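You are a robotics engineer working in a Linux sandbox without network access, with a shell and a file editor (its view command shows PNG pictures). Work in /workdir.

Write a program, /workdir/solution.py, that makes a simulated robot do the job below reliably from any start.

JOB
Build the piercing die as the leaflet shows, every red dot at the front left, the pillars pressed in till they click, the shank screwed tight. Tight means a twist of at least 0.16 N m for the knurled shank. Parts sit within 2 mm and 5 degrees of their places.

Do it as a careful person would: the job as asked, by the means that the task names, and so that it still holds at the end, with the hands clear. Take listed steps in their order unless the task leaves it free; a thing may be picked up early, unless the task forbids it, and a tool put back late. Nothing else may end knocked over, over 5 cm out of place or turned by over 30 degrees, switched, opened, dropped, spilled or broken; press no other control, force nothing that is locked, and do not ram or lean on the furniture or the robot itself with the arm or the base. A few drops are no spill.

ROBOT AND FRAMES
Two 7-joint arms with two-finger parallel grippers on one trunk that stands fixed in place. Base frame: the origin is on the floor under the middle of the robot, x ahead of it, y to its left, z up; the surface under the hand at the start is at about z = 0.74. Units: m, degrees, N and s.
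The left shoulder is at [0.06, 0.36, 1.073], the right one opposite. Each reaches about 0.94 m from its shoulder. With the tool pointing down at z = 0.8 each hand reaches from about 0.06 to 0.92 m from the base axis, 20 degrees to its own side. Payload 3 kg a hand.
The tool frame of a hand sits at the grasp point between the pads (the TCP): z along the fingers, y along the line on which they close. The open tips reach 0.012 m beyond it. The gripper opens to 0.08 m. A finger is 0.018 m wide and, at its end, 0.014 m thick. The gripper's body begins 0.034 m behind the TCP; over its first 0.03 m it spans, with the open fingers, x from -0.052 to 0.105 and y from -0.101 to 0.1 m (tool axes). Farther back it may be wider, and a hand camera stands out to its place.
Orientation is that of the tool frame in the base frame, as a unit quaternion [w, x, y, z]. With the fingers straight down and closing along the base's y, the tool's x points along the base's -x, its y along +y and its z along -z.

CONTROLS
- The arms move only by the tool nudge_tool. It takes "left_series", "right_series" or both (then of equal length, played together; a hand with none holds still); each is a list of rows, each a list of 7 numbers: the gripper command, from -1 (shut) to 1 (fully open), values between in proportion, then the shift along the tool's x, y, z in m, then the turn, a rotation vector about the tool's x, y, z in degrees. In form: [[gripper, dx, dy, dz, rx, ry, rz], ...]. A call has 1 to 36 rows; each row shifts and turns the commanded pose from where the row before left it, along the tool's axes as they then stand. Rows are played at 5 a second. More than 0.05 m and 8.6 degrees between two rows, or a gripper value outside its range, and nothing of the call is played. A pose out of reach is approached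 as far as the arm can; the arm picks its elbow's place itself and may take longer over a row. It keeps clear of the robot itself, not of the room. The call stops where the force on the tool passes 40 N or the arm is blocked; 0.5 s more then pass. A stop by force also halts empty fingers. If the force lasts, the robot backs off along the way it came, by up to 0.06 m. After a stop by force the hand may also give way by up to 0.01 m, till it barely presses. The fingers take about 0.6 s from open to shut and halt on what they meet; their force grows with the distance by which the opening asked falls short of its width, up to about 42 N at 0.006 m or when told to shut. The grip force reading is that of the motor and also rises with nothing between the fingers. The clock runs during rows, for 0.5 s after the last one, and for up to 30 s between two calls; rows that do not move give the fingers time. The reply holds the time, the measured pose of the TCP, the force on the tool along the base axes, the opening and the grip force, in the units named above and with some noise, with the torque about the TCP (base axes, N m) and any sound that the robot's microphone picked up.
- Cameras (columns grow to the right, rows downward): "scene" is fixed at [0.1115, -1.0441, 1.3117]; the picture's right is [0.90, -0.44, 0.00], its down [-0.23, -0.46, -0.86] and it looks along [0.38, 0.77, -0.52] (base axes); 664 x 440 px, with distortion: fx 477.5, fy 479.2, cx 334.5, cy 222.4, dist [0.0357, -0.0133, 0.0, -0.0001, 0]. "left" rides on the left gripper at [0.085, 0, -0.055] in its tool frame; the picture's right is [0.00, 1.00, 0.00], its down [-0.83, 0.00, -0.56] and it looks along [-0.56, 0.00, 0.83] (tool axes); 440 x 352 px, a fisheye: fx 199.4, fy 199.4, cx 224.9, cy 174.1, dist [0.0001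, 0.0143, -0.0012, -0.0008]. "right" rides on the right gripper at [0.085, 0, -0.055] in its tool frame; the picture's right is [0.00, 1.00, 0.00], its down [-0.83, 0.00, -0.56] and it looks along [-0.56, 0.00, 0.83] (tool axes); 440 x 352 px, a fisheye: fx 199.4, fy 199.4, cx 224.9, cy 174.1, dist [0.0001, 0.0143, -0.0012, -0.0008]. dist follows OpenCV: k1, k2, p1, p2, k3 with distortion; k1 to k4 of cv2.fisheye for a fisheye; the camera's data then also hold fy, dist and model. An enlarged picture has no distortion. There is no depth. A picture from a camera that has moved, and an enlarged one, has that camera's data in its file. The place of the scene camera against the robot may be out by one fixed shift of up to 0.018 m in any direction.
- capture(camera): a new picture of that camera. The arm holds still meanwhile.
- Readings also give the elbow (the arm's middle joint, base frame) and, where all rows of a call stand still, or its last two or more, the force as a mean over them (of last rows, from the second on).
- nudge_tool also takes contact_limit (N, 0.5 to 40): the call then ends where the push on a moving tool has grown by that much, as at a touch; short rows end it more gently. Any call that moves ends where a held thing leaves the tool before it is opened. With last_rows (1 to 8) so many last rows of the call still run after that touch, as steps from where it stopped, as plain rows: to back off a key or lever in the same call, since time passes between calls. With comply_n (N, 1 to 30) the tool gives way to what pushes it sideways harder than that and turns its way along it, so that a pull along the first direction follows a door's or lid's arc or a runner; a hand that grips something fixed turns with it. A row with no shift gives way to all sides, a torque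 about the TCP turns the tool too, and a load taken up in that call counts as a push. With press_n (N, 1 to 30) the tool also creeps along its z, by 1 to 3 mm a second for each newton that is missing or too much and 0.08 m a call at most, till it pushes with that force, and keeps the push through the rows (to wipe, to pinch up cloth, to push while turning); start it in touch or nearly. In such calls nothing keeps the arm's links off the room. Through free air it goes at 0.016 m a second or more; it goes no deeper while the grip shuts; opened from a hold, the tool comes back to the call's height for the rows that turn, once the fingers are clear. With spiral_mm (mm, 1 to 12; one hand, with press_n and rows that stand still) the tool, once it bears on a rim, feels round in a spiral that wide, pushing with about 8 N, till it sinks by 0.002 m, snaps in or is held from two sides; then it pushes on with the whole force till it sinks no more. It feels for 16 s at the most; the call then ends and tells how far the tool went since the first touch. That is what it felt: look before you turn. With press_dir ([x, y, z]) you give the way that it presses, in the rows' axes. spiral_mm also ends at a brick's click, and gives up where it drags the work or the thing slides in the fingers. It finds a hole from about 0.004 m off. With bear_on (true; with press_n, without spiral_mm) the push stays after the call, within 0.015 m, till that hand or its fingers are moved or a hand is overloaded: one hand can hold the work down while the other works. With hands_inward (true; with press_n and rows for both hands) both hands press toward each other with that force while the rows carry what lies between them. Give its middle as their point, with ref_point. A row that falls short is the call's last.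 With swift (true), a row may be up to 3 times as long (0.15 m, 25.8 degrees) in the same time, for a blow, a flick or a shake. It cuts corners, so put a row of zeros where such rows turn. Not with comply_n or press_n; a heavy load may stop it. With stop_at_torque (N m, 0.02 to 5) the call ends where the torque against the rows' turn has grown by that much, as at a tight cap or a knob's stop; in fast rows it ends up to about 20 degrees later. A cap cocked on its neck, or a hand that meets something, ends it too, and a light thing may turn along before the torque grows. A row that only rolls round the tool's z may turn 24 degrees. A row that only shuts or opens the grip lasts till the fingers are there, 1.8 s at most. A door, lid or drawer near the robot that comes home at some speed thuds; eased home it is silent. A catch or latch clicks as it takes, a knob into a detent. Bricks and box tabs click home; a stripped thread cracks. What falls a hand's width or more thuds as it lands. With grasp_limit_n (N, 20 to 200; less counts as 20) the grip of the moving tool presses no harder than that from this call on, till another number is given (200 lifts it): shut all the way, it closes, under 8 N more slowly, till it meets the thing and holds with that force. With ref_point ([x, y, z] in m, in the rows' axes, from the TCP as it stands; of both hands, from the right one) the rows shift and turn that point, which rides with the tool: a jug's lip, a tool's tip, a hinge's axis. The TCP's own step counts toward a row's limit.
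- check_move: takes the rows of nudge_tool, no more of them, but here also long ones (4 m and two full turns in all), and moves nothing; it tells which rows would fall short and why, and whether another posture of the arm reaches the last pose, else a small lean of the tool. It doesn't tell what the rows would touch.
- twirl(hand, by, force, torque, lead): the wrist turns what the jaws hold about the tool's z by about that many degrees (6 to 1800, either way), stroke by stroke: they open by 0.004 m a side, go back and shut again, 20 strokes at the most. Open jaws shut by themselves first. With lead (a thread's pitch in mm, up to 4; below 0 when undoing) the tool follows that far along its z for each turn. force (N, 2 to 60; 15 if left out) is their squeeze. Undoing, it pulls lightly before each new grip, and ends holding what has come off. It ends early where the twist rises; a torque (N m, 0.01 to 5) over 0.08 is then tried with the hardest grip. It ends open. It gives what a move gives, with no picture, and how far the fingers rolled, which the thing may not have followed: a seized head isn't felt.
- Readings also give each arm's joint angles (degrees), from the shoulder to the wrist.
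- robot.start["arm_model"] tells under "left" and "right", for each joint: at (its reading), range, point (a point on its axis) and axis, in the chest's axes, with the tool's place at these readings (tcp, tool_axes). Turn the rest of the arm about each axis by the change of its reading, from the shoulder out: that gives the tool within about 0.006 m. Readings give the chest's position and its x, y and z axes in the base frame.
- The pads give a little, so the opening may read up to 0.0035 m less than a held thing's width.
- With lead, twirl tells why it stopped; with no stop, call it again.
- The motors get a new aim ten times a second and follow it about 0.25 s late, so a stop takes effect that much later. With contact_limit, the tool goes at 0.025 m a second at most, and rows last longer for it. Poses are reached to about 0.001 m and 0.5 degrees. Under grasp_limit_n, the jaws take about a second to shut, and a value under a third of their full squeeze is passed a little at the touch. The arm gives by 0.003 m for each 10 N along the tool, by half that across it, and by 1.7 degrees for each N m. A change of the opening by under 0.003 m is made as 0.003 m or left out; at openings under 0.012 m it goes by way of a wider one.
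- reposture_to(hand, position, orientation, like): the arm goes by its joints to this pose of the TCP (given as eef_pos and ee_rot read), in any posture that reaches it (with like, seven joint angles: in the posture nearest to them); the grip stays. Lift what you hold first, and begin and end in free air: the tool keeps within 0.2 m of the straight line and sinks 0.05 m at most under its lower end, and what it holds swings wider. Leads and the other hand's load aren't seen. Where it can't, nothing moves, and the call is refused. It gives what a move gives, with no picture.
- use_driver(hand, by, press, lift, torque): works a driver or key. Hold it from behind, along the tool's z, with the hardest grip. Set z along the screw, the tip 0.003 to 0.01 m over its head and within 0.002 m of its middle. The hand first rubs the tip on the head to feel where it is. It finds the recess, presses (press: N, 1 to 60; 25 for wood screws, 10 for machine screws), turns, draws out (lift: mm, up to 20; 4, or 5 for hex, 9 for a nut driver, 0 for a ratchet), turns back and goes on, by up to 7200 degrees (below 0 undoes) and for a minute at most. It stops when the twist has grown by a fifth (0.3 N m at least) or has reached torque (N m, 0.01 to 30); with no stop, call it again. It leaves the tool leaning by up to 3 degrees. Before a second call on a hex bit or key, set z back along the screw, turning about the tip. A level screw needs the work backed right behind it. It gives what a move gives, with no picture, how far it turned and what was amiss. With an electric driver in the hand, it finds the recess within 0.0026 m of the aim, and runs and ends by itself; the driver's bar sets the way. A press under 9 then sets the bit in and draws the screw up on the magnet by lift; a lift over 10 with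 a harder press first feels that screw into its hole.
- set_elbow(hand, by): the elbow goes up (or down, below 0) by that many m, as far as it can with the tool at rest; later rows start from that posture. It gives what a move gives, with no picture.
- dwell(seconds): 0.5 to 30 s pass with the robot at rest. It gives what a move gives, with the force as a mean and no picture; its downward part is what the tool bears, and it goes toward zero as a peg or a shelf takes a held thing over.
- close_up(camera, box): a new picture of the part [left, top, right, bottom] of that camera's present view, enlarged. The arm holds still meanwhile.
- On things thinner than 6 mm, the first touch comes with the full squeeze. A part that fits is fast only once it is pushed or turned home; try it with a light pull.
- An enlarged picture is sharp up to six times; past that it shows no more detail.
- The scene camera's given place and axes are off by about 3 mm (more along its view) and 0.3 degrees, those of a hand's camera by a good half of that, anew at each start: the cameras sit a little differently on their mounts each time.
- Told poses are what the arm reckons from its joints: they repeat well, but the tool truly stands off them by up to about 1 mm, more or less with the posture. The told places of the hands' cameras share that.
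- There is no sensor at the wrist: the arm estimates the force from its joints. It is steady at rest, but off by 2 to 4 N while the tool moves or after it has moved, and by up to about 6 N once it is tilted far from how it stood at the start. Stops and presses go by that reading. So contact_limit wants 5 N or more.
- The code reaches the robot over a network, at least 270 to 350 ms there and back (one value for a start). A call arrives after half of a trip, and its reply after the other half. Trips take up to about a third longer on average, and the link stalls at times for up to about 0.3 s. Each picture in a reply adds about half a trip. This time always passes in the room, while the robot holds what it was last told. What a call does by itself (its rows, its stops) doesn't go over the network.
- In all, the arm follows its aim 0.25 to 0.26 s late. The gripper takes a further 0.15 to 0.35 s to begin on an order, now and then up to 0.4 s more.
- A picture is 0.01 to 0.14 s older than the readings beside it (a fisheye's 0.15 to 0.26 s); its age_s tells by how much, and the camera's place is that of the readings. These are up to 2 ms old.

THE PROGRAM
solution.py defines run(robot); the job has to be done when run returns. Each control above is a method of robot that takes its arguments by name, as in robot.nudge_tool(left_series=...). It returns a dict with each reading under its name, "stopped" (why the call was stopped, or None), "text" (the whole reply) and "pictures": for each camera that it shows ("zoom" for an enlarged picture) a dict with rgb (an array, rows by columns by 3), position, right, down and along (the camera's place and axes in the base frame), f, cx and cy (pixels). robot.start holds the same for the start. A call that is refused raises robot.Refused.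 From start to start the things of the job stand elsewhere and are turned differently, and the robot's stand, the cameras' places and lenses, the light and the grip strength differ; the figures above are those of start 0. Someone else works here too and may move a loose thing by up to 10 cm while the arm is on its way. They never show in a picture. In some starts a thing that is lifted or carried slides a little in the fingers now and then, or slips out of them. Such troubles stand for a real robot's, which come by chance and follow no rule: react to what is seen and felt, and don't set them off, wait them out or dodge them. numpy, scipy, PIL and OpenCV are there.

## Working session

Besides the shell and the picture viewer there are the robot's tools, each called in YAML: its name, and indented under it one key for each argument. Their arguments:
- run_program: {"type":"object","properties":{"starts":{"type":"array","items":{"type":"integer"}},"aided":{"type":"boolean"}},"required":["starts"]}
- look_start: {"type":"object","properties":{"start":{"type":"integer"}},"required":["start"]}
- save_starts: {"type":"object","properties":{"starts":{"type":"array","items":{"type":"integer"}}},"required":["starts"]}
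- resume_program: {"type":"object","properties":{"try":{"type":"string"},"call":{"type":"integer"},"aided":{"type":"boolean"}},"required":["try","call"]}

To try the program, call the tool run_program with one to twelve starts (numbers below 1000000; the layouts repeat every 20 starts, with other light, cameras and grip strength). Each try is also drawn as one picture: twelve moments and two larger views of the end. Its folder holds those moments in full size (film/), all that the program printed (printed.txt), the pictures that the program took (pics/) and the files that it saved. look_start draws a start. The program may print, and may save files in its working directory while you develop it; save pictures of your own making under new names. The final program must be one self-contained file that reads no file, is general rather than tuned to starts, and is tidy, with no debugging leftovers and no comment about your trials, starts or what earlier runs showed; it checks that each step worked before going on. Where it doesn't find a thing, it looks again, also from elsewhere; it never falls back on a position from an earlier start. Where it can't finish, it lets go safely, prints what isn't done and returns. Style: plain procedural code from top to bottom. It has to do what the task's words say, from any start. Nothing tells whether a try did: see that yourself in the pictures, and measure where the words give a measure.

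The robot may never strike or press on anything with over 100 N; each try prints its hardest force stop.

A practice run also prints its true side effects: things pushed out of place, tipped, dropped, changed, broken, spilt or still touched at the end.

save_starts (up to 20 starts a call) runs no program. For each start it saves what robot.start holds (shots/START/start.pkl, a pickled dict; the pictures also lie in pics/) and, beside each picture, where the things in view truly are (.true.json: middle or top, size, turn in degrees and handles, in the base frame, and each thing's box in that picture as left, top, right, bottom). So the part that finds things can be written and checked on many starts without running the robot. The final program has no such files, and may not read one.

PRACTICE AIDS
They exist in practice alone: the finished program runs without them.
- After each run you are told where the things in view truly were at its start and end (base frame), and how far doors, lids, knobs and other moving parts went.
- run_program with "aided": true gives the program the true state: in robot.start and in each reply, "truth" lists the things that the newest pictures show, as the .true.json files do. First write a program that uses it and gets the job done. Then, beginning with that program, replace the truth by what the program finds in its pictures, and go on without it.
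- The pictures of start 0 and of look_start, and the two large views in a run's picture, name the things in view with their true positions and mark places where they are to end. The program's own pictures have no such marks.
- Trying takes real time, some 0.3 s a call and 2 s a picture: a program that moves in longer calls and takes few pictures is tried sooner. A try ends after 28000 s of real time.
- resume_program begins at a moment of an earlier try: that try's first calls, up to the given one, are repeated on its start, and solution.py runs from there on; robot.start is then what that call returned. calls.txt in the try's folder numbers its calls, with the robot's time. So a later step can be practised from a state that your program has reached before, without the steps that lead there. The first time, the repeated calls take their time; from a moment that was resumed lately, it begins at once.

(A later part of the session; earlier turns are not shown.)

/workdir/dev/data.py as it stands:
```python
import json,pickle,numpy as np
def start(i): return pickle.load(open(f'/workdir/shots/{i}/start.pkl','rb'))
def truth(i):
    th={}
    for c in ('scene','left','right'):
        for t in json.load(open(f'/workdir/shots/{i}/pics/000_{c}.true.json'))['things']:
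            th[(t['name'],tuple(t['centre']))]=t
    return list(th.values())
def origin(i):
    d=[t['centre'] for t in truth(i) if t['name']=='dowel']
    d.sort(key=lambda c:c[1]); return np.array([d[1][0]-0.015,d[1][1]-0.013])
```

```bash
cd /workdir/dev; cat s5.py s6.py s7.py
```

```text
# ---------------------------------------------------------------- finding things

FAMILIES = [("lower shoe", "upper shoe", "die block", "stripper plate", "punch plate"), ("collar", "spring"),
            ("shank",), ("pillar",), ("rack",), ("dowel",),
            tuple(size + " button" for size in SIZES), tuple(size + " punch" for size in SIZES)]


def known(kind, state=None):
    return [thing for thing in THINGS if thing["kind"] == kind and state in (None, thing["state"])]


def lose(thing):
    THINGS[:] = [other for other in THINGS if other is not thing]
    LOST.append(thing)


def missing():
    return [kind for kind in SHAPES if len(known(kind)) < 1 + (kind in TWICE)]


def grain(image):
    """For each pixel the strength of its edge, from 0 to 1, with twice the edge's angle as its phase."""
    dx, dy = cv2.Sobel(image, -1, 1, 0, scale=1 / 8), cv2.Sobel(image, -1, 0, 1, scale=1 / 8)
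    doubled = np.dstack([(dx * dx - dy * dy).sum(2), 2 * (dx * dy).sum(2)])
    return doubled / (norm(doubled, axis=2, keepdims=True) + 36)


def onto_plane(picture, pixels, z):
    """Where the rays through these pixels meet a level plane."""
    slopes = (np.atleast_2d(pixels) - picture["centre"]) / picture["f"]
    rays = np.c_[slopes, np.ones(len(slopes))] @ picture["pose"][:3, :3].T
    eye = picture["pose"][:3, 3]
    return eye + rays * (z - eye[2]) / np.minimum(rays[:, 2:], -0.05)


def coarse(picture, point, cell):
    """The picture blurred to the size of a cell at that point, and its grain."""
    pixels = max(cell * picture["f"] / norm(point - picture["pose"][:3, 3]), 1)
    pixels = 1.5 ** round(np.log(pixels) / np.log(1.5))
    if pixels not in picture:
        image = cv2.GaussianBlur(smooth(picture), (0, 0), 0.4 * pixels)
        picture[pixels] = image, grain(image * pixels)
    return picture[pixels]


def from_above(picture, image, corner, size, cell, z):
    """An image of the picture's size laid onto a level plane, with columns along x and rows along y."""
    back = inv(picture["pose"])
    lens = np.array([[picture["f"], 0, picture["centre"][0]], [0, picture["f"], picture["centre"][1]], [0, 0, 1]])
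    plane = lens @ np.c_[back[:3, :2] * cell, apply(back, [*corner, z])]
    return cv2.warpPerspective(image, plane, tuple(size), flags=cv2.INTER_LINEAR | cv2.WARP_INVERSE_MAP)


def blank(picture):
    return np.ones(picture["rgb"].shape[:2], np.float32)


def paint_out(picture, mask, points):
    if apply(inv(picture["pose"]), points)[:, 2].min() > 0.01:
        cv2.fillConvexPoly(mask, cv2.convexHull(project(picture, points).round().astype(np.int32)), 0)


def unexplained(picture):
    """1 where the picture's rings are not those of a known thing."""
    mask = blank(picture)
    for thing in THINGS:
        if thing["round"]:
            rims = [ring(thing["radius"] / MM + 1.5, z)[:, :3] for z in (0, thing["height"] / MM)]
            paint_out(picture, mask, apply(thing["pose"], np.vstack(rims)))
        for x, y, radius in thing.get("holes", []):
            paint_out(picture, mask, apply(thing["pose"], ring(radius + 1.5, thing["height"] / MM, x, y)[:, :3]))
    return mask


def ring_places(pictures, radius, z, cell=1.25 * MM):
    """The places where the pictures agree on a level ring of about this radius, best first."""
    reach = int(radius / cell) + 4
    spot = np.arange(-reach, reach + 1) + 1j * np.arange(-reach, reach + 1)[:, None]
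    kernel = np.exp(-(np.abs(spot) - radius / cell) ** 2 / 1.5) * np.exp(2j * np.angle(spot))
    kernel /= np.abs(kernel).sum()
    spans = np.array([onto_plane(picture, np.array([(0, 0), (1, 0), (0, 1), (1, 1)]) * picture["rgb"].shape[1::-1], z)
                      for picture in pictures])[..., :2].clip([0.1, -1.1], [1.1, 0.8])
    low = spans.min((0, 1))
    total, views = np.zeros((2, *((spans.max((0, 1)) - low) / cell).astype(int)[::-1] + 1), np.float32)
    for picture, span in zip(pictures, spans):
        first, last = (((end - low) / cell).astype(int) for end in (span.min(0), span.max(0)))
        if (last - first).min() < 2 * reach:
            continue
        layers = np.dstack([coarse(picture, np.r_[span.mean(0), z], cell)[0], unexplained(picture)])
        layers, inside = (from_above(picture, image, low + first * cell, last - first, cell, z)
                          for image in (layers, blank(picture)))
        edges = grain(layers[..., :3].copy()) * layers[..., 3:]
        answer = cv2.filter2D(edges[..., 0], -1, kernel.real) + cv2.filter2D(edges[..., 1], -1, kernel.imag)
        inside = cv2.erode(inside, np.ones((2 * reach - 3,) * 2), borderValue=0)
        window = np.s_[first[1]:last[1], first[0]:last[0]]
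        total[window] += cv2.GaussianBlur(cv2.dilate(answer, np.ones((3, 3))), (0, 0), 1) * inside
        views[window] += inside
    agreed = total / (views + 0.5)
    rows, columns = np.nonzero((agreed >= cv2.dilate(agreed, np.ones((reach, reach)))) & (agreed > 0.12))
    return [np.r_[low + cell * np.array([columns[i], rows[i]]), z] for i in np.argsort(-agreed[rows, columns])]


def best_pose(thing, pictures, poses, cell):
    """Put the thing at that one of the poses where its edges, read at the cell's size, show best."""
    total, middle = np.zeros(len(poses)), poses[:, :3, 3].mean(0)
    thing["pose"] = poses[len(poses) // 2]
    for picture in showing(pictures, middle + thing["height"] * UP, thing["radius"] + np.ptp(poses[:, 0, 3]) / 4):
        edges = edges_in(picture, thing) if thing["round"] else thing["edges"][::4]
        if len(edges):
            points, along = (part @ poses[:, :3, :3].transpose(0, 2, 1) for part in (edges[:, :3], edges[:, 3:]))
            points = points + poses[:, None, :3, 3]
            pixels = project(picture, points)
            dx, dy = np.moveaxis(project(picture, points + 0.1 * MM * along) - pixels, 2, 0)
            found = cv2.remap(coarse(picture, middle, cell)[1], pixels.astype(np.float32), None, cv2.INTER_LINEAR)
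            total -= ((found[..., 0] * (dx * dx - dy * dy) + found[..., 1] * 2 * dx * dy) / (dx * dx + dy * dy + 1e-12)).sum(1)
    thing["pose"] = poses[total.argmax()]


def hues(picture):
    """The picture's colours against the bench's."""
    return np.log(smooth(picture) / ARM[picture["hand"]]["bench"])


def colours_at(picture, points):
    return cv2.remap(hues(picture), project(picture, points)[None].astype(np.float32), None, cv2.INTER_NEAREST)[0]


def has_its_colour(thing, pictures):
    points = apply(thing["pose"], thing["face"])
    samples = []
    for picture in showing(pictures, top_of(thing), thing["radius"]):
        seen = points[in_sight(picture, points, thing)]
        if len(seen):
            depths = (0, 6, 12, 18) if thing["colour"] in ("brass", "yellow") else (0,)
            samples += [colours_at(picture, seen - depth * MM * thing["pose"][:3, 2]) for depth in depths]
    if not samples:
        return False
    red, green, blue = np.vstack(samples).T
    tint, light, warmth = np.median(blue - red), np.median(green), np.percentile(red - green, 75)
    thing["DEBUG_colour"] = np.round([tint, light, warmth], 3)  # DEBUG
    return {"blue": tint > 0.33, "steel": 0.06 < tint < 0.33 and light > -0.13,
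            "black": 0.06 < tint < 0.33 and light < 0.02,
            "brass": tint < -0.08 and warmth > 0.04, "yellow": tint < -0.08 and warmth <= 0.04}[thing["colour"]]


def red_dots(picture):
    red, green, blue = np.moveaxis(hues(picture), 2, 0)
    _, _, stats, middles = cv2.connectedComponentsWithStats(((red - green > 0.1) & (blue - green > 0.03)).astype(np.uint8))
    return [middle for (_, _, w, h, area), middle in zip(stats[1:], middles[1:])
            if area > 20 and area > 0.55 * w * h and 0.4 < w / h < 2.5]


def is_free(point, but=""):
    """Whether no known thing, but for those of one kind, takes up this point."""
    return all(distance_to(thing["solids"], apply(inv(thing["pose"]), [point]))[0] > 2 * MM
               for thing in THINGS if thing["kind"] != but)


def swung_round(kind, pictures, place, anchor):
    """A flat thing that has its anchor point above that place, turned as the pictures show it."""
    thing = new_thing(kind, np.eye(4))
    poses = [standing(*place[:2], yaw) @ shift(-anchor[0], -anchor[1]) for yaw in np.arange(0, 360, 1.2)]
    best_pose(thing, pictures, np.array(poses), 2.5 * MM)
    return thing


def guesses(family, pictures):
    """Lists of things that might be there, one list for each place."""
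    shape = SHAPES[family[len(family) // 2]]
    if shape["round"]:
        top = TABLE + IN_RACK.get(family[0], shape["height"])
        places = ring_places(pictures, norm(shape["edges"][0, :2]) + 0.3 * MM, top - 0.5 * MM)
        places = [place for place in places if is_free(np.r_[place[:2], TABLE + 4 * MM], "rack" * (family[0] in IN_RACK))
                  and not (family == ("dowel",) and is_free(np.r_[place[:2], TABLE + 20 * MM], "leaflet"))]
        return [[new_thing(kind, standing(*place[:2], z=TABLE + IN_RACK.get(kind, SHAPES[kind]["height"])
                                          - SHAPES[kind]["height"])) for kind in family] for place in places[:10]]
    if family == ("rack",):
        return [[swung_round("rack", pictures, top_of(thing), (75 * MM, 0))] for thing in known("shank") + known("pillar")]
    lists, places = [], []
    for picture in pictures:
        for pixel in red_dots(picture):
            place = onto_plane(picture, pixel, TABLE + 16 * MM)[0]
            if is_free(np.r_[place[:2], TABLE + 4 * MM]) and all(norm(place - old) > 15 * MM for old in places):
                places.append(place)
                lists.append([swung_round(kind, pictures, onto_plane(picture, pixel, TABLE + SHAPES[kind]["height"])[0],
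                                          SHAPES[kind]["dot"]) for kind in family if kind in missing()])
    return lists


def take_stock(pictures, wanted=None):
    """Add the missing things that the pictures show."""
    for family in FAMILIES:
        if not set(family) & set(missing()) & set(wanted or SHAPES):
            continue
        winners = []
        for things in guesses(family, pictures):
            rated = [(fit([thing], pictures, [3, 3, 0, 0, 0, 1.5], reach=3 * MM), thing) for thing in things
                     if "colour" not in thing or has_its_colour(thing, pictures)]
            DEBUG_rated(things, rated)  # DEBUG
            winners += sorted(rated, key=lambda entry: -entry[0])[:1]
        for score, thing in sorted(winners, key=lambda entry: -entry[0]):
            spot = apply(thing["pose"], [0, 0, 0.85 * thing["height"]])
            if thing["kind"] == "rack":
                spot = apply(thing["pose"], [0, 18 * MM, 20 * MM])
            if score > 0.25 and thing["kind"] in missing() and is_free(spot):
                thing["DEBUG_score"] = score  # DEBUG
                THINGS.append(thing)


def find_leaflet(pictures, cell=3 * MM):
    """Add the leaflet, found by its foot: a straight pale edge of known length behind the lower shoe."""
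    corner, size = known("lower shoe")[0]["pose"][:2, 3] + [0.03, -0.51], np.array([130, 340])
    pale, views = np.zeros((2, *size[::-1]), np.float32)
    for picture in pictures:
        red, _, blue = np.moveaxis(hues(picture), 2, 0)
        pale += from_above(picture, np.float32(blue - red > 0.08) - 0.5, corner, size, cell, TABLE)
        views += from_above(picture, blank(picture), corner, size, cell, TABLE)
    pale /= views + 0.3
    spot = (np.arange(-85, 86) + 1j * np.arange(-85, 86)[:, None]) * cell / MM
    best = (0.0, None)
    for yaw in np.arange(-36, 36.1, 1.0):
        turned = spot * np.exp(-1j * np.radians(yaw))
        board = (np.abs(turned.real - 10) < 10) & (np.abs(turned.imag) < 210)
        border = (np.abs(turned.real) < 20) & (np.abs(turned.imag) < 240) & ~board
        answer = cv2.filter2D(pale, -1, board / board.sum() - border / border.sum(), borderType=cv2.BORDER_CONSTANT)
        row, column = np.unravel_index(answer.argmax(), answer.shape)
        best = max(best, (answer.max(), (*(corner + cell * np.array([column, row])), yaw)), key=lambda entry: entry[0])
    if best[0] > 0.4:
        THINGS.append(new_thing("leaflet", standing(*best[1]) @ turn("y", 30), "fixed"))
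        THINGS[-1]["DEBUG_score"] = best[0]  # DEBUG


# ---------------------------------------------------------------- keeping clear

def skin_of(solids, spacing):
    """Points spread over the solids' faces."""
    points = []
    for x, y, low, high, a, b in solids:
        spans = ((x - a, x + a), (y - (b or a), y + (b or a)), (low, high))
        grid = np.stack(np.meshgrid(*[np.linspace(*span, int(np.ptp(span) / spacing) + 2) for span in spans]), -1)
        outer = np.ones(grid.shape[:3], bool)
        outer[1:-1, 1:-1, 1:-1] = False
        grid = grid[outer]
        if not b:
            away = grid[:, :2] - [x, y]
            grid[:, :2] = [x, y] + away * a / np.maximum(norm(away, axis=1, keepdims=True), a)
        points.append(grid)
    return np.vstack(points)


TALLEST_LOOSE = 60 * MM
BODY_SKIN = np.vstack([skin_of(hand_solids(0)[6:11], 11 * MM), skin_of(hand_solids(0)[11:], 25 * MM)])
FINGER_SKIN = skin_of(hand_solids(0)[[1, 3, 5]], 5 * MM)


def hand_skin(gap):
    finger = FINGER_SKIN + [0, gap / 2, 0]
    return np.vstack([finger, finger * [1, -1, 1], BODY_SKIN])


def clearance(points, skip=(), enough=30 * MM):
    """How far the points stay from all known things, each taken with the room under it."""
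    nearest = enough
    for thing in THINGS:
        if thing["state"] == "held" or any(thing is other for other in skip):
            continue
        upright = thing["pose"][2, 2] > 0.99
        reach = 1.2 * thing["radius"] + nearest + (0 if upright else thing["height"])
        near = points[(np.abs(points[:, :2] - thing["pose"][:2, 3]) < reach).all(1)]
        if len(near):
            solids = thing["solids"] - [0, 0, upright, 0, 0, 0]
            nearest = min(nearest, distance_to(solids, apply(inv(thing["pose"]), near)).min())
    return nearest


def room_for(hand, pose, floor=TABLE):
    """The clearance of the hand and of what it holds, a level floor included."""
    arm = ARM[hand]
    points = hand_skin(arm["gap"])
    if arm["held"]:
        points = np.vstack([points, apply(arm["grip"], skin_of(arm["held"]["solids"], 8 * MM))])
    points = apply(pose, points)
    return min(clearance(points), points[:, 2].min() - floor)


def polar(hand, pose):
    """A tool pose as distance and heading from the shoulder, height, lean and the wrist's turn."""
    away, angle = pose[:3, 3] - ARM[hand]["points"][0], heading(hand, pose)
    facing = turn("z", -angle) @ pose
    lean = np.cross(UP, -facing[:3, 2])
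    lean *= np.arccos(np.clip(-facing[2, 2], -1, 1)) / max(norm(lean), 1e-9)
    middle = -45 * SIDE[hand]
    spin = middle + wrap(yaw_of(twist(np.r_[0, 0, 0, -lean]) @ facing) - middle)
    return np.array([np.hypot(*away[:2]), angle, pose[2, 3], *lean[:2], spin])


def from_polar(hand, values):
    distance, angle, z, lean_x, lean_y, spin = values
    return (shift(*ARM[hand]["points"][0][:2], z) @ turn("z", angle) @ twist([distance, 0, 0, lean_x, lean_y, 0])
            @ tool_pose([0, 0, 0], spin))


def travel(hand, goal, rest=2):
    """Go up, round the shoulder and down to the goal, as low as the things on the bench allow."""
    start = ARM[hand]["aim"]
    first, last = polar(hand, start), polar(hand, goal)
    change = np.abs(last - first)
    count = int(max(np.hypot(change[0], np.radians(change[1]) * max(first[0], last[0])) / 0.035,
                    (change[1] + change[5] + np.degrees(np.hypot(*change[3:5]))) / 7.5)) + 1
    wanted = np.clip(min(room_for(hand, start), room_for(hand, goal)) - 0.5 * MM, 8 * MM, 18 * MM)
    for floor in np.arange(min(first[2], last[2]), 1.25, 0.02):
        ways = first + np.linspace(0, 1, count + 1)[:, None] * (last - first)
        ways[:, 2] = np.maximum(ways[:, 2], floor)
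        path = [from_polar(hand, values) for values in ways]
        checks = path[1:-1] + [between(a, b, 0.5) for a, b in zip(path, path[1:])]
        if all(room_for(hand, pose, TABLE + TALLEST_LOOSE) >= wanted for pose in checks):
            break
    path = [pose for pose in path if np.abs(pose - start).max() > 1e-6 and np.abs(pose - goal).max() > 1e-6]
    stopped = move(hand, *path, goal, rest=rest)
    if stopped:
        raise Trouble(f"the {hand} hand was stopped on its way: {stopped}")


def park(hand):
    pose = tool_pose([0.36, 0.6 * SIDE[hand], 1.1])
    if np.abs(ARM[hand]["aim"] - pose).max() > 0.01:
        travel(hand, pose, rest=0)


# ---------------------------------------------------------------- looking round

def look_down(hand, x, y):
    """Pictures of the bench before and behind a point, taken from high above it."""
    pose = tool_pose([x + 0.07, y, 1.07], 0, 10)
    away = np.r_[pose[:2, 3] - ARM[hand]["points"][0][:2], 0]
    for step in (0, 2, -2, 4, -4, 6, -6, 8, -8, -10, -12, -14, -16, -18, -20, -24, -28):
        goal = shift(*(step * 0.01 * away / norm(away))) @ pose
        if strain(hand, goal) < 0.8:
            travel(hand, goal)
            return [photo(hand, around([x + ahead, y, TABLE], 0.21)) for ahead in (-0.09, 0.13)]
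    return []


def learn_bench_colour(pictures):
    for hand in {picture["hand"] for picture in pictures}:
        pixels = [smooth(picture)[::8, ::8].reshape(-1, 3) for picture in pictures if picture["hand"] == hand]
        ARM[hand]["bench"] = np.median(np.vstack(pixels), 0)


def sweep(places):
    """Look down at each place with the nearer hand."""
    pictures = []
    for hand in SIDE:
        own = [(x, y) for x, y in places if (y > 0) == (hand == "left")]
        if own:
            park("left" if hand == "right" else "right")
        for x, y in own:
            pictures += look_down(hand, x, y)
    return pictures


def bench_places(stagger):
    x, y = known("lower shoe")[0]["pose"][:2, 3]
    return ([(x - 0.15, y + along + stagger) for along in np.arange(-0.5, 0.61, 0.2)]
            + [(x + 0.05, y + along - stagger) for along in np.arange(0.6, -0.61, -0.2)])


def calibrate(hand):
    """Find how the camera sits on the hand, by turning it round a hole of the lower shoe at two heights."""
    shoe = known("lower shoe")[0]
    hole = apply(shoe["pose"], [-76 * MM * SIDE[hand], 0, shoe["height"]])
    facing = shift(*hole) @ turn("z", heading(hand, shift(*hole)))
    spins = -45 * SIDE[hand] + np.array([-115, 0, 115])
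    for lean in range(0, 41, 5):
        poses = [facing @ turn("y", -lean) @ tool_pose([0, 0, height], spin)
                 for height, order in ((0.17, 1), (0.06 + lean * MM, -1)) for spin in spins[::order]]
        if max(strain(hand, pose) for pose in poses) < 0.7:
            break
    park("left" if hand == "right" else "right")
    pictures = []
    for pose in poses:
        while room_for(hand, pose) < 15 * MM or apply(pose, hand_skin(ARM[hand]["gap"]))[:, 2].min() < TABLE + 0.07:
            pose = lifted(pose, 10 * MM)
        travel(hand, pose, rest=3)
        pictures.append(photo(hand, around(hole, 0.05)))
    for reach in (5 * MM, 2 * MM, 1 * MM):
        score = fit([shoe], pictures, [4, 4, 0, 0, 0, 1], reach=reach, mount_play=[3, 3, 3, 0.25, 0.25, 0.25])
    ARM[hand].update(mount=inv(pictures[0]["told"]) @ pictures[0]["pose"], shoe=shoe["pose"])
    print(hand, "lean", lean, "score", round(score, 2), DEBUG_six(ARM[hand]["mount"]), DEBUG_six(shoe["pose"]))  # DEBUG
    return score


def survey():
    """Find everything on the bench and calibrate both hand cameras."""
    for hand in SIDE:
        move(hand, lifted(ARM[hand]["aim"], max(0.0, 1.08 - ARM[hand]["aim"][2, 3])))
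    pictures = []
    for place in ((0.52, -0.2), (0.55, -0.4), (0.52, 0.05), (0.36, -0.1), (0.66, -0.2), (0.5, 0.3), (0.5, -0.65)):
        if not known("lower shoe"):
            pictures += sweep([place])
            learn_bench_colour(pictures)
            take_stock(pictures, ["lower shoe"])
    if not known("lower shoe"):
        raise Trouble("the lower shoe is not to be found")
    known("lower shoe")[0]["state"] = "fixed"
    pictures += sweep(bench_places(0.0))
    learn_bench_colour(pictures)
    find_leaflet(pictures)
    take_stock(pictures, ["pillar"])
    for hand in SIDE:
        calibrate(hand)
    for picture in pictures:
        picture["pose"] = picture["told"] @ ARM[picture["hand"]]["mount"]
    THINGS[:] = known("lower shoe") + known("leaflet")
    take_stock(pictures)
    for stagger in (0.1, 0.05):
        if missing():
            pictures += sweep(bench_places(stagger))
            if not known("leaflet"):
                find_leaflet(pictures)
            take_stock(pictures)
    for rack in known("rack"):
        rack["state"] = "fixed"
    print("stock", missing(), [(t["kind"], t["pose"][:2, 3].round(3).tolist(), round(t["DEBUG_score"], 2)) for t in THINGS])  # DEBUG
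```

```bash
cd /workdir/dev; cat s8.py s8b.py s8c.py
```

```text
# ---------------------------------------------------------------- choosing a grip

# For each part: how far down from its top the fingers may take it, and how far above its seat they may let go.
HOLDS = {"dowel": ((11, 8), 5), "button": ((8, 11), 7), "pillar": ((22,), 0), "collar": ((10, 16), 65),
         "spring": ((12, 18), 40), "punch": ((8,), 8), "shank": ((20,), 0), "block": ((13,), 2),
         "plate": ((6.5,), 2), "shoe": ((20,), 2)}


def last_word(thing):
    return thing["kind"].split()[-1]


def grips_for(thing):
    """Tool poses in the thing's frame, each with its cost, cheapest first."""
    found = []
    heavy = {"shoe": 3.0, "block": 1.0}.get(last_word(thing), 0.5)
    offsets = (0,) if thing["round"] else (0, -11, 11, -22, 22, -33, 33)
    for rank, depth in enumerate(HOLDS[last_word(thing)][0]):
        for pitch in (0,) if thing["kind"] == "shank" else (0, 8, -8, 16, -16, 24, -24, 32, -32, 40, -40):
            tips = (12 * np.cos(np.radians(pitch)) + 9 * abs(np.sin(np.radians(pitch)))) * MM
            if thing["round"]:
                tips = min(12 / np.cos(np.radians(pitch)), 8 / (abs(np.sin(np.radians(pitch))) + 1e-9)) * MM
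            for offset in offsets:
                for yaw in (0,) if thing["round"] else (0, 180):
                    pose = tool_pose([offset * MM, 0, thing["height"] - depth * MM + tips], yaw, pitch)
                    found.append((rank + (abs(pitch) / 12) ** 1.5 + 0.1 * (pitch < 0) + heavy * (offset / 14) ** 2, pose))
    return sorted(found, key=lambda entry: entry[0])


def spins_of(thing, pose):
    """The poses in which the thing is the same as in this one."""
    return [pose @ turn("z", yaw) for yaw in range(0, 360, 15)] if thing["round"] else [pose]


def reach_cost(hand, pose, rise):
    worst = strain(hand, pose)
    worst = max([worst] + [strain(hand, lifted(pose, share * rise)) for share in (0.5, 1) if worst < 0.9])
    return 3 * worst ** 2 if worst < 0.9 else np.inf


def tight_cost(room, least):
    return np.inf if room < least else 4 * (1 - min(room / (14 * MM), 1)) ** 2


def cheapest(hand, options, rise, limit):
    """Of options (cost, tool pose, ...), the cheapest once the arm's reach is counted in."""
    best = (limit,)
    for cost, pose, *rest in sorted(options, key=lambda entry: entry[0]):
        if cost < best[0]:
            cost += reach_cost(hand, pose, rise)
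            best = min(best, (cost, pose, *rest), key=lambda entry: entry[0])
    return best if len(best) > 1 else None


def ways_to_take(hand, thing, grip):
    options = []
    for frame in spins_of(thing, thing["pose"]):
        pose = frame @ grip
        for spare, cost in ((9 * MM, 0), (5.5 * MM, 1)):
            points = apply(pose, hand_skin(thing["width"] + 2 * spare))
            if points[:, 2].min() > TABLE + 0.5 * MM and clearance(points, [t for t in THINGS if t is not thing]) > 3 * MM:
                cost += tight_cost(clearance(points, [thing]), 2.5 * MM) + 0.002 * abs(polar(hand, pose)[5])
                options.append((cost, pose, spare))
    return options


def ways_to_seat(hand, thing, grip, seat):
    options = []
    for frame in spins_of(thing, seat):
        points = apply(frame @ grip, hand_skin(thing["width"] + 8 * MM))
        for fall in (0, 2, 4, 6, 8, 12, 16, 20, 25, 30, 35, 40, 45, 50, 55, 60, 65):
            if fall > HOLDS[last_word(thing)][1]:
                break
            room = clearance(points + fall * MM * UP, [thing])
            if room > 1.5 * MM:
                room = clearance(points + (fall + 12) * MM * UP, [thing])
                cost = tight_cost(room, 5 * MM) + 0.25 * np.sqrt(fall) + 0.002 * abs(polar(hand, frame @ grip)[5])
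                options.append((cost, frame @ grip, fall * MM))
                break
    return options


def plan_for(thing, seat, rise, hands=SIDE):
    """The best way to take the thing and put it at the seat, or None."""
    best = {"cost": 30.0}
    for cost, grip in grips_for(thing):
        for hand in hands:
            own = cost + (hand == "left")
            if own >= best["cost"]:
                continue
            taking = cheapest(hand, ways_to_take(hand, thing, grip), 0.09, best["cost"] - own)
            seating = taking and cheapest(hand, ways_to_seat(hand, thing, grip, seat), rise, best["cost"] - own - taking[0])
            if seating:
                best = {"cost": own + taking[0] + seating[0], "hand": hand, "thing": thing, "grip": grip,
                        "take": taking[1], "spare": taking[2], "seat": seating[1], "fall": seating[2]}
    return best if "hand" in best else None


# ---------------------------------------------------------------- taking

def snapshot(hand, thing, margin=6 * MM):
    return photo(hand, np.vstack([around(corner, margin) for corner in corners_of(thing)]))


def grid_poses(pose, reach, step):
    steps = np.arange(-round(reach / step), round(reach / step) + 1) * step
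    return np.array([shift(x, y) @ pose for x in steps for y in steps])


def locate(thing, pictures, reach):
    """Fit a standing thing to the pictures, looking this far round. Returns how well it fits."""
    best_pose(thing, pictures[-1:], grid_poses(thing["pose"], reach, reach / 10), reach / 8)
    return fit([thing], pictures, [2, 2, 0.6, 0, 0, 0 if thing["round"] else 2], reach=1.0 * MM)


def check_neighbours(hand, thing):
    """Make sure that the loose things round this one still stand where they did."""
    others = [other for other in THINGS if other["state"] == "loose" and other is not thing
              and norm(other["pose"][:3, 3] - thing["pose"][:3, 3]) < 0.1 + other["radius"]]
    if others:
        picture = photo(hand, np.vstack([corners_of(other) for other in others + [thing]]))
        for other in others:
            if len(edges_in(picture, other)) > 0.6 * len(other["edges"]):
                before = other["pose"]
                score = fit([other], [picture], [2, 2, 0, 0, 0, 1], reach=3 * MM)
                print("  neighbour", other["kind"], round(score, 2), DEBUG_six(inv(before) @ other["pose"])[:2])  # DEBUG
                DEBUG_mark("neighbours", *others)  # DEBUG
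                other["pose"] = before
                if score < 0.15:
                    lose(other)
    if LOST:
        raise Trouble(f"the {LOST[0]['kind']} has been moved")


def take(plan):
    """Grip the thing as planned and lift it."""
    hand, thing = plan["hand"], plan["thing"]
    arm = ARM[hand]
    park("left" if hand == "right" else "right")
    offset = inv(thing["pose"]) @ plan["take"]
    tips = apply(plan["take"], hand_skin(0.04)[:2 * len(FINGER_SKIN)])[:, 2].min()
    depth = corners_of(thing)[:, 2].max() - tips
    arm["gap"] = min(thing["width"] + 2 * plan["spare"], 0.08)
    travel(hand, lifted(plan["take"], depth + 0.06))
    pictures = [snapshot(hand, thing, 14 * MM)]
    before = thing["pose"]
    score = locate(thing, pictures, 8 * MM)
    print("  hover", round(score, 2), DEBUG_six(inv(before) @ thing["pose"]))  # DEBUG
    DEBUG_mark("hover " + thing["kind"], thing)  # DEBUG
    if score < 0.25:
        lose(thing)
        raise Trouble(f"the {thing['kind']} is not where it was")
    check_neighbours(hand, thing)
    if move(hand, lifted(thing["pose"] @ offset, depth + 8 * MM), step=0.015, rest=2, contact_limit=12):
        raise Trouble(f"the hand met something above the {thing['kind']}")
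    pictures.append(snapshot(hand, thing))
    score = locate(thing, pictures, 3 * MM)
    print("  near", round(score, 2), DEBUG_six(inv(before) @ thing["pose"]))  # DEBUG
    DEBUG_mark("near", thing)  # DEBUG
    if score < 0.25:
        lose(thing)
        raise Trouble(f"the {thing['kind']} is not where it was")
    if move(hand, truly(hand, thing["pose"] @ offset), step=0.005, contact_limit=9):
        raise Trouble(f"the fingers met something beside the {thing['kind']}")
    set_gap(hand, 0.0)
    if abs(READ[hand + "_width"] - thing["width"] + 1.5 * MM) > 3.5 * MM:
        lose(thing)
        raise Trouble(f"the fingers did not close on the {thing['kind']}")
    grip = inv(measured(hand)) @ thing["pose"] @ offset @ inv(plan["grip"])
    grip[:3, :3], grip[1, 3] = inv(plan["grip"])[:3, :3], 0.0
    arm.update(held=thing, grip=grip, width=READ[hand + "_width"], sight=None)
    thing["state"] = "held"
    check_hold(hand)
    move(hand, lifted(arm["aim"], 0.04), step=0.015)


def check_hold(hand):
    """See how the thing sits between the fingers. Returns by how much that has changed."""
    arm = ARM[hand]
    thing, before = arm["held"], arm["grip"]
    thing["pose"] = measured(hand) @ before
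    picture = snapshot(hand, thing, 10 * MM)
    tool = picture["tool"]
    thing["pose"] = tool @ before
    score = fit([thing], [picture], [0.7, 0.7, 0.7, 0.3, 0.5, 0.3], pivot=tool, reach=1.2 * MM)
    if arm["sight"] and score < 0.8 * arm["sight"]:
        steady, kept = score, thing["pose"]
        poses = [tool @ shift(x, 0, z) @ turn("y", pitch) @ before for pitch in np.arange(-12, 12.1, 1.5)
                 for x in np.arange(-4, 4.1) * MM for z in np.arange(-8, 8.1) * MM]
        best_pose(thing, [picture], np.array(poses), 0.8 * MM)
        score = fit([thing], [picture], [2, 0.5, 2, 0.3, 3, 0.3], pivot=tool, reach=1.2 * MM)
        print("  slid?", round(steady, 2), round(score, 2), DEBUG_six(inv(tool) @ thing["pose"] @ inv(before)))  # DEBUG
        if score < 1.15 * steady:
            score, thing["pose"] = steady, kept
    arm["grip"] = inv(tool) @ thing["pose"]
    arm["sight"] = arm["sight"] or score
    print("  hold", round(score, 2), DEBUG_six(arm["grip"] @ inv(before)), READ[hand + "_width"])  # DEBUG
    DEBUG_mark("hold", thing)  # DEBUG
    return norm(apply(arm["grip"], corners_of(thing) @ np.zeros((3, 3))) - before[:3, 3], axis=1).max()


def let_go(hand, state):
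    arm = ARM[hand]
    thing, arm["held"] = arm["held"], None
    thing["state"] = state
    set_gap(hand, thing["width"] + 8 * MM)


# ---------------------------------------------------------------- seating

def seat_of(step):
    return known("lower shoe")[0]["pose"] @ shift(*np.array(step[1:4]) * MM)


def move_die(pose):
    """Take the lower shoe, with all that is on it, to be at this pose."""
    shoe = known("lower shoe")[0]
    change = pose @ inv(shoe["pose"])
    for thing in [shoe] + [thing for thing in THINGS if thing["state"] == "fitted"]:
        thing["pose"] = change @ thing["pose"]


def sight_die(hand, pictures):
    """Fit the die, as far as it is built, to this hand's pictures."""
    shoe = known("lower shoe")[0]
    move_die(ARM[hand]["shoe"])
    guides = [thing for thing in THINGS if thing["state"] == "fitted" and (thing["kind"] == "pillar" or not thing["round"])]
    before = shoe["pose"]
    score = fit([shoe] + guides, pictures, [1, 1, 0.5, 0, 0, 0.15])
    for thing in THINGS:
        if thing["state"] == "fitted" and not any(thing is guide for guide in guides):
            thing["pose"] = shoe["pose"] @ inv(before) @ thing["pose"]
    print("  die", round(score, 2), DEBUG_six(inv(before) @ shoe["pose"]))  # DEBUG
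    DEBUG_mark("die", shoe, *guides)  # DEBUG


def height_over(hand, seat):
    return apply(inv(seat), ARM[hand]["held"]["pose"][:3, 3])[2]


def lower_into(hand, seat, goal, entry):
    """Lower the held part to the goal height over its seat; where it lands on the rim, feel for the way in."""
    arm = ARM[hand]
    for limit in (12, 16, 20, 20):
        stopped = move(hand, truly(hand, lifted(seat, goal) @ inv(arm["grip"])), step=0.005, contact_limit=limit)
        height = height_over(hand, seat)
        print("  in", bool(stopped), DEBUG_six(inv(seat) @ arm["held"]["pose"])[:3], round(goal / MM), round(entry / MM))  # DEBUG
        if height < max(goal, 0) + 2.5 * MM:
            return True
        if limit > 12 and height > entry - 4 * MM:
            down = (-arm["aim"][2, :3]).tolist()
            move(hand, arm["aim"], rest=4, press_n=8, spiral_mm=4, press_dir=down)
            print("  spiral", DEBUG_six(inv(seat) @ arm["held"]["pose"])[:3], READ["text"][-200:])  # DEBUG
            seat = shift(*(arm["held"]["pose"] - seat)[:2, 3]) @ seat
    return False


def press_home(hand):
    """Press the held pillar down till it clicks."""
    arm = ARM[hand]
    down = (-arm["aim"][2, :3]).tolist()
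    if "snap" not in arm["heard"]:
        move(hand, arm["aim"], rest=10, press_n=30, press_dir=down)
    for step in (1 * MM, 3 * MM, 6 * MM):
        if "snap" not in arm["heard"]:
            move(hand, lifted(arm["aim"], -24 * MM), step=step)
    return "snap" in arm["heard"]


def screw_tight(hand):
    arm = ARM[hand]
    thing = arm["held"]
    arm["held"] = None  # DEBUG
    for _ in range(4):
        reply = ROBOT.twirl(hand=hand, by=1080, lead=1.5, torque=0.25, force=20)
        note(reply)
        arm["aim"] = measured(hand)
        print("  twirl", DEBUG_short(reply))  # DEBUG
        if reply["stopped"]:
            break
    arm["held"] = thing  # DEBUG
    arm["width"] = 0  # DEBUG
    return True


def put(plan, step):
    """Bring the held part to its seat in the die, let go of it and see that it sits there."""
    hand, thing = plan["hand"], plan["thing"]
    arm = ARM[hand]
    spin = inv(seat_of(step)) @ plan["seat"] @ inv(plan["grip"])
    entry = (step[4] - step[3]) * MM
    move_die(arm["shoe"])
    travel(hand, lifted(seat_of(step) @ spin @ inv(arm["grip"]), entry + 30 * MM))
    pictures = []
    for height in (6 * MM, None):
        check_hold(hand)
        pictures.append(photo(hand, around(lifted(seat_of(step), entry)[:3, 3], 0.05 if thing["round"] else 0.12)))
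        sight_die(hand, pictures)
        if height:
            move(hand, lifted(seat_of(step) @ spin @ inv(arm["grip"]), entry + height), step=0.01, rest=1)
    seat = seat_of(step) @ spin
    goal = plan["fall"] or -(14 if step[3] > 90 else 2) * MM
    arm["heard"] = ""
    move(hand, truly(hand, lifted(seat, entry + 4 * MM) @ inv(arm["grip"])))
    went = lower_into(hand, seat, goal, entry)
    print("  went", went)  # DEBUG
    if thing["kind"] == "pillar":
        print("  click", press_home(hand), DEBUG_six(inv(seat) @ thing["pose"])[:3])  # DEBUG
    if thing["kind"] == "shank":
        screw_tight(hand)
    let_go(hand, "fitted")
    thing["pose"] = seat
    move(hand, lifted(arm["aim"], 0.03), step=0.01, rest=1)
    pictures = [snapshot(hand, thing, 10 * MM)]
    move(hand, lifted(arm["aim"], 0.05), rest=2)
    pictures.append(snapshot(hand, thing, 10 * MM))
    best_pose(thing, pictures, np.array([lifted(seat, z * MM) for z in np.arange(-25, 25, 0.5)]), 1 * MM)
    score = fit([thing], pictures, [1, 1, 3, 0, 0, 0 if thing["round"] else 1], reach=1.0 * MM)
    print("  after", round(score, 2), DEBUG_six(inv(seat_of(step)) @ thing["pose"])[:3])  # DEBUG
    DEBUG_mark("after", thing)  # DEBUG
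    thing["pose"] = lifted(seat, apply(inv(seat), thing["pose"][:3, 3])[2] if step[3] > 55 and score > 0.3 else 0)


def set_down(plan):
    """Stand the held part on the bench as planned."""
    hand, thing = plan["hand"], plan["thing"]
    arm = ARM[hand]
    seat = plan["seat"] @ inv(plan["grip"])
    travel(hand, lifted(seat @ inv(arm["grip"]), 0.06))
    check_hold(hand)
    move(hand, truly(hand, lifted(seat, -2 * MM) @ inv(arm["grip"])), step=0.005, contact_limit=8)
    let_go(hand, "loose")
    thing["pose"] = seat
    move(hand, lifted(arm["aim"], 0.04), step=0.015)


# ---------------------------------------------------------------- the job

# For each step of the leaflet: the part, its seat's x, y and z on the lower shoe, and the height at which it enters.
STEPS = ([("dowel", x, y, 12, 24) for x, y, _ in DOWEL_HOLES] + [("die block", 0, 0, 24, 40)]
         + [(size + " button", x, 0, 24, 40) for size, x in zip(SIZES, ROW)]
         + [("pillar", x, 0, 6, 24) for x in (-76, 76)] + [("collar", x, 0, 24, 136) for x in (-76, 76)]
         + [("stripper plate", 0, 0, 54, 136)] + [("spring", x, 0, 62, 136) for x in (-76, 76)]
         + [("punch plate", 0, 0, 94, 136)] + [(size + " punch", x, 0, 58, 104) for size, x in zip(SIZES, ROW)]
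         + [("upper shoe", 0, 0, 114, 136), ("shank", 0, 0, 135, 147)])


def plan_step(step, things):
    plans = [plan_for(thing, seat_of(step), (step[4] - step[3] + 30) * MM) for thing in things]
    return min(filter(None, plans), key=lambda plan: plan["cost"], default=None)


def free_spots(thing):
    """Poses on the bench with room round them, the handiest first."""
    x, y = known("lower shoe")[0]["pose"][:2, 3]
    skin = skin_of(thing["solids"], 12 * MM)
    spots = []
    for dx in np.arange(-0.19, 0, 0.02):
        for dy in np.arange(-0.45, 0.46, 0.03):
            for yaw in (0,) if thing["round"] else (-90, 0):
                pose = standing(x + dx, y + dy, yaw)
                points = apply(pose, skin)
                room = clearance(points, [thing], 0.06)
                away = min(norm(pose[:2, 3] - ARM[hand]["points"][0][:2]) for hand in SIDE)
                if room > 0.03 and points[:, 0].min() > x - 0.22 and norm(pose[:2, 3] - thing["pose"][:2, 3]) > 0.04:
                    spots.append((abs(away - 0.5) - 4 * room + 0.1 * abs(dy), pose))
    return [pose for _, pose in sorted(spots, key=lambda entry: entry[0])]


def plan_aside(thing):
    """A way to move the thing to a free spot, or None."""
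    plans = [plan_for(thing, spot, 0.08) for spot in free_spots(thing)[:24:4]]
    return min(filter(None, plans), key=lambda plan: plan["cost"], default=None)


def plan_room(step):
    """A way to move aside what hinders the step's part, or else that part itself."""
    things = known(step[0], "loose")
    others = [other for other in THINGS if other["state"] == "loose"]
    for thing in things:
        others.sort(key=lambda other: norm(other["pose"][:3, 3] - thing["pose"][:3, 3]))
        for other in others[1:5]:
            other["state"] = "held"
            helps = plan_step(step, [thing])
            other["state"] = "loose"
            plan = helps and plan_aside(other)
            if plan:
                return plan
    return next(filter(None, map(plan_aside, things + others[1:3])), None)


def back_off():
    """Raise both hands from whatever they were doing."""
    for hand, arm in ARM.items():
        if arm["aim"][2, 3] < 1.0:
            if not arm["held"] and arm["gap"] < READ[hand + "_width"] + 4 * MM:
                set_gap(hand, READ[hand + "_width"] + 10 * MM)
            move(hand, lifted(arm["aim"], 1.02 - arm["aim"][2, 3]), step=0.02)
        if not arm["held"]:
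            arm["gap"] = 0.08


def search():
    """Find the lost things again: near their last places first, then on the whole bench."""
    last = [thing["pose"][:3, 3] for thing in LOST]
    rounds = [[place[:2] for place in last], [point[:2] for place in last for point in around(place, 0.1)],
              bench_places(0.0), bench_places(0.1)]
    pictures = []
    for places in rounds:
        if missing():
            pictures += sweep(places)
            take_stock(pictures)
            DEBUG_mark("search")  # DEBUG
    print("  search", missing(), [(t["kind"], DEBUG_six(t["pose"])) for t in THINGS[-1:]])  # DEBUG
    LOST.clear()


def do_step(step):
    for _ in range(8):
        try:
            if LOST:
                search()
            if not known(step[0], "loose"):
                break
            plan = plan_step(step, known(step[0], "loose"))
            if plan:
                print(step, DEBUG_plan(plan))  # DEBUG
                take(plan)
                put(plan, step)
                return
            plan = plan_room(step)
            if not plan:
                break
            print("aside", plan["thing"]["kind"], DEBUG_plan(plan))  # DEBUG
            take(plan)
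            set_down(plan)
        except Trouble as trouble:
            print(f"Trying again, as {trouble}.")
            print("   at", READ["time"], "pic", len(DEBUG_LOG), [DEBUG_six(t["pose"]) for t in LOST])  # DEBUG
            back_off()
    raise Trouble(f"the {step[0]} could not be brought to its place")
```

```bash
cd /workdir/dev; cat dbg.py m_a.py tl.py v.py tp.py
```

```text
import pickle, time
np.set_printoptions(suppress=True, precision=4, linewidth=200)
DEBUG_LOG = []
def DEBUG_keep(picture):
    picture["n"] = len(DEBUG_LOG); picture["time"] = READ["time"]
    DEBUG_LOG.append(picture)
def DEBUG_dump():
    out = []
    for p in DEBUG_LOG:
        q = {k: v for k, v in p.items() if k in ("f", "centre", "told", "pose", "tool", "hand", "width", "n", "time", "tag", "things", "fits")}
        q["jpg"] = cv2.imencode(".jpg", p["rgb"][..., ::-1], [cv2.IMWRITE_JPEG_QUALITY, 97, cv2.IMWRITE_JPEG_SAMPLING_FACTOR, cv2.IMWRITE_JPEG_SAMPLING_FACTOR_444])[1]
        out.append(q)
    pickle.dump(out, open("log.pkl", "wb"))

DEBUG_V=[0]
def DEBUG_rated(things,rated):
    if DEBUG_V[0] and things: print('   ',things[0]['pose'][:2,3].round(3),[(t['kind'],round(s,2)) for s,t in rated],[t.get('DEBUG_colour') for t in things[:1]])
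def DEBUG_six(P): return np.r_[P[:3,3]*1000,np.degrees(Rotation.from_matrix(P[:3,:3]).as_rotvec())].round(2)
DEBUG_CALLS=[]
def DEBUG_reply(hand,r,goal,options):
    err=((np.array(r[hand+'_eef_pos'])-goal[:3,3])*1000).round(1)
    extra={k:v for k,v in r.items() if 'heard' in k}
    line=f"{r['time']:.1f} {hand} {options} err {err} F {r[hand+'_force']} T {r[hand+'_torque']} w {r[hand+'_width']} {(r['stopped'] or '').replace('the force on the tool','F')[:60]} {extra}"
    DEBUG_CALLS.append(line)
    if r['stopped'] or 'press_n' in options or extra: print('     ',line)
def DEBUG_mark(tag,*things):
    p=DEBUG_LOG[-1]; p['tag']=tag
    p['fits']=[project(p,apply(t['pose'],edges_in(p,t)[:,:3])).astype(np.float32) for t in things]
    p['things']=[(t['kind'],t['state'],t['pose'].copy()) for t in THINGS]
def DEBUG_plan(p):
    g=p['grip']; return f"{p['hand']} cost {p['cost']:.1f} grip {(g[:3,3]*1000).round(1)} pitch {np.degrees(np.arcsin(g[2,0])):.0f} yaws {yaw_of(p['take']):.0f} {yaw_of(p['seat']):.0f} spare {p['spare']*1000} fall {p['fall']*1000} t={READ['time']:.0f} pic {len(DEBUG_LOG)}"
_dump=DEBUG_dump
def DEBUG_dump():
    _dump(); open('moves.txt','w').write('\n'.join(DEBUG_CALLS))
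    pickle.dump(dict(things=[(t['kind'],t['state'],t['pose']) for t in THINGS],arm={h:{k:ARM[h].get(k) for k in('mount','bench','shoe')} for h in ARM}),open('state.pkl','wb'))
def DEBUG_short(r):
    return " | ".join(l for l in r["text"].split("\n") if not any(w in l for w in ("chest","joint angles","elbow","ee_rot")))
def run(robot):
    set_up(robot)
    try:
        survey()
        for step in STEPS: do_step(step)
        back_off()
    except Trouble as e: print("TROUBLE",e)
    finally:
        DEBUG_dump()
import sys; sys.path.insert(0,'/workdir/dev')
from prog import *
import prog
from show import *
from data import *
def draw(p,things,sc=2,gamma=.7,all=False):
    im=cv2.resize((255*(p['rgb']/255.)**gamma).astype(np.uint8),None,fx=sc,fy=sc,interpolation=cv2.INTER_CUBIC)
    for t in things:
        e=edges_in(p,t)
        for u in (project(p,apply(t['pose'],e[:,:3]))+.5)*sc-.5:
            if abs(u).max()<5000: cv2.circle(im,(int(round(u[0])),int(round(u[1]))),1 if sc>1 else 0,(0,255,0),-1)
    return im
CAM=inv(np.array(tool_pose([0,0,0])))@np.eye(4)
def old(p):
    told=camera_pose(p); s=p['state']; h=p['hand']
    w,x,y,z=s[h+'_ee_rot']; T=shift(*s[h+'_eef_pos']); T[:3,:3]=Rotation.from_quat([x,y,z,w]).as_matrix()
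    return dict(rgb=p['rgb'],f=p['f'],centre=np.array([p['cx'],p['cy']])-.5,told=told,pose=told.copy(),tool=T,hand=h,width=0.08,tag=p['tag'])
def kind_of(n):
    return {'stop collar':'collar','pillar spring':'spring','upper die shoe':'upper shoe'}.get(n,n.replace('die button','button'))
def true_things(i):
    return [new_thing(kind_of(t['name']),standing(t['centre'][0],t['centre'][1],t['yaw'],t['foot_top_z'][0])) for t in truth(i)]
def six(P): return np.r_[P[:3,3]*1000,np.degrees(Rotation.from_matrix(P[:3,:3]).as_rotvec())].round(2)
class R0:
    def __init__(s,i): s.start=start(i)
def survey(i):
    L=load(f'/workdir/runs/00{7+i//10}_start{i}')
    for p in L: p['centre']=p['centre']-.5
    return L
def restore(run):
    i=int(run.split('start')[1]); set_up(R0(i%20)); S=pickle.load(open(f'/workdir/runs/{run}/state.pkl','rb'))
    for h in SIDE: ARM[h].update(S['arm'][h])
    THINGS[:]=[new_thing(k,P,s) for k,s,P in S['things']]
    return load('/workdir/runs/'+run)
def marked(p,sc=1.0,g=.75):
    im=cv2.resize((255*(p['rgb']/255.)**g).astype(np.uint8),None,fx=sc,fy=sc,interpolation=cv2.INTER_CUBIC)
    for f in p.get('fits',[]):
        for u in (f+.5)*sc-.5:
            if abs(u).max()<5000: cv2.circle(im,(int(round(u[0])),int(round(u[1]))),1,(0,255,0),-1)
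    return lab(im,f"{p['n']} {p.get('tag','')}")
from tl import *
L=load('/workdir/runs/'+sys.argv[1]); idx=eval(sys.argv[2])
tile([marked(L[i],float(sys.argv[4]) if len(sys.argv)>4 else .7) for i in idx if i<len(L)],int(sys.argv[3]) if len(sys.argv)>3 else 6)
from tl import *
import time
def world(i):
    set_up(R0(i)); T=true_things(i); d=sorted([t['pose'][:3,3] for t in T if t['kind']=='dowel'],key=lambda c:c[1])[1]; x,y=d[0]-.04,d[1]-.253
    LE=[(195,9,15),(195,24,-3),(201,12,-7),(225,21,2),(213,72,-15),(198,105,6),(126,111,8),(171,24,1),(186,66,-3),(180,-111,4),(195,-87,0),(189,120,4),(192,-123,3),(210,57,14),(207,-57,-2),(171,60,9),(177,9,-3),(186,48,4),(204,-9,-1),(195,111,-2)][i]
    T+=[new_thing('lower shoe',standing(x,y,-90),'fixed'),new_thing('leaflet',standing(x+LE[0]*MM,y+LE[1]*MM,LE[2])@turn('y',30),'fixed')]
    T+=[new_thing('rack',standing(x+.04,y+s*.285,90*s),'fixed') for s in(1,-1)]
    T+=[new_thing(k,standing(x+.04,y+dy,0,TABLE+IN_RACK[k]-SHAPES[k]['height'])) for k,dy in(('pillar',.307),('pillar',.363),('shank',-.359))]
    THINGS[:]=T
if __name__=='__main__':
  for i in eval(sys.argv[1]):
    world(i); t0=time.time()
    for step in STEPS:
        for k in range(4):
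            p=plan_step(step,known(step[0],'loose'))
            if p: break
            q=plan_room(step)
            print(i,step[0],'aside',q and (q['thing']['kind'],DEBUG_plan(q)[:-10]),flush=True)
            if not q: break
            q['thing']['pose']=q['seat']@inv(q['grip'])
        t=p['thing'] if p else known(step[0],'loose')[0]
        if not p or p['cost']>float(sys.argv[2]): print(i,step[0],t['pose'][:2,3].round(2),DEBUG_plan(p)[:-10] if p else None,flush=True)
        t['pose']=seat_of(step); t['state']='fitted'
    print(i,'time',round(time.time()-t0),flush=True)
```

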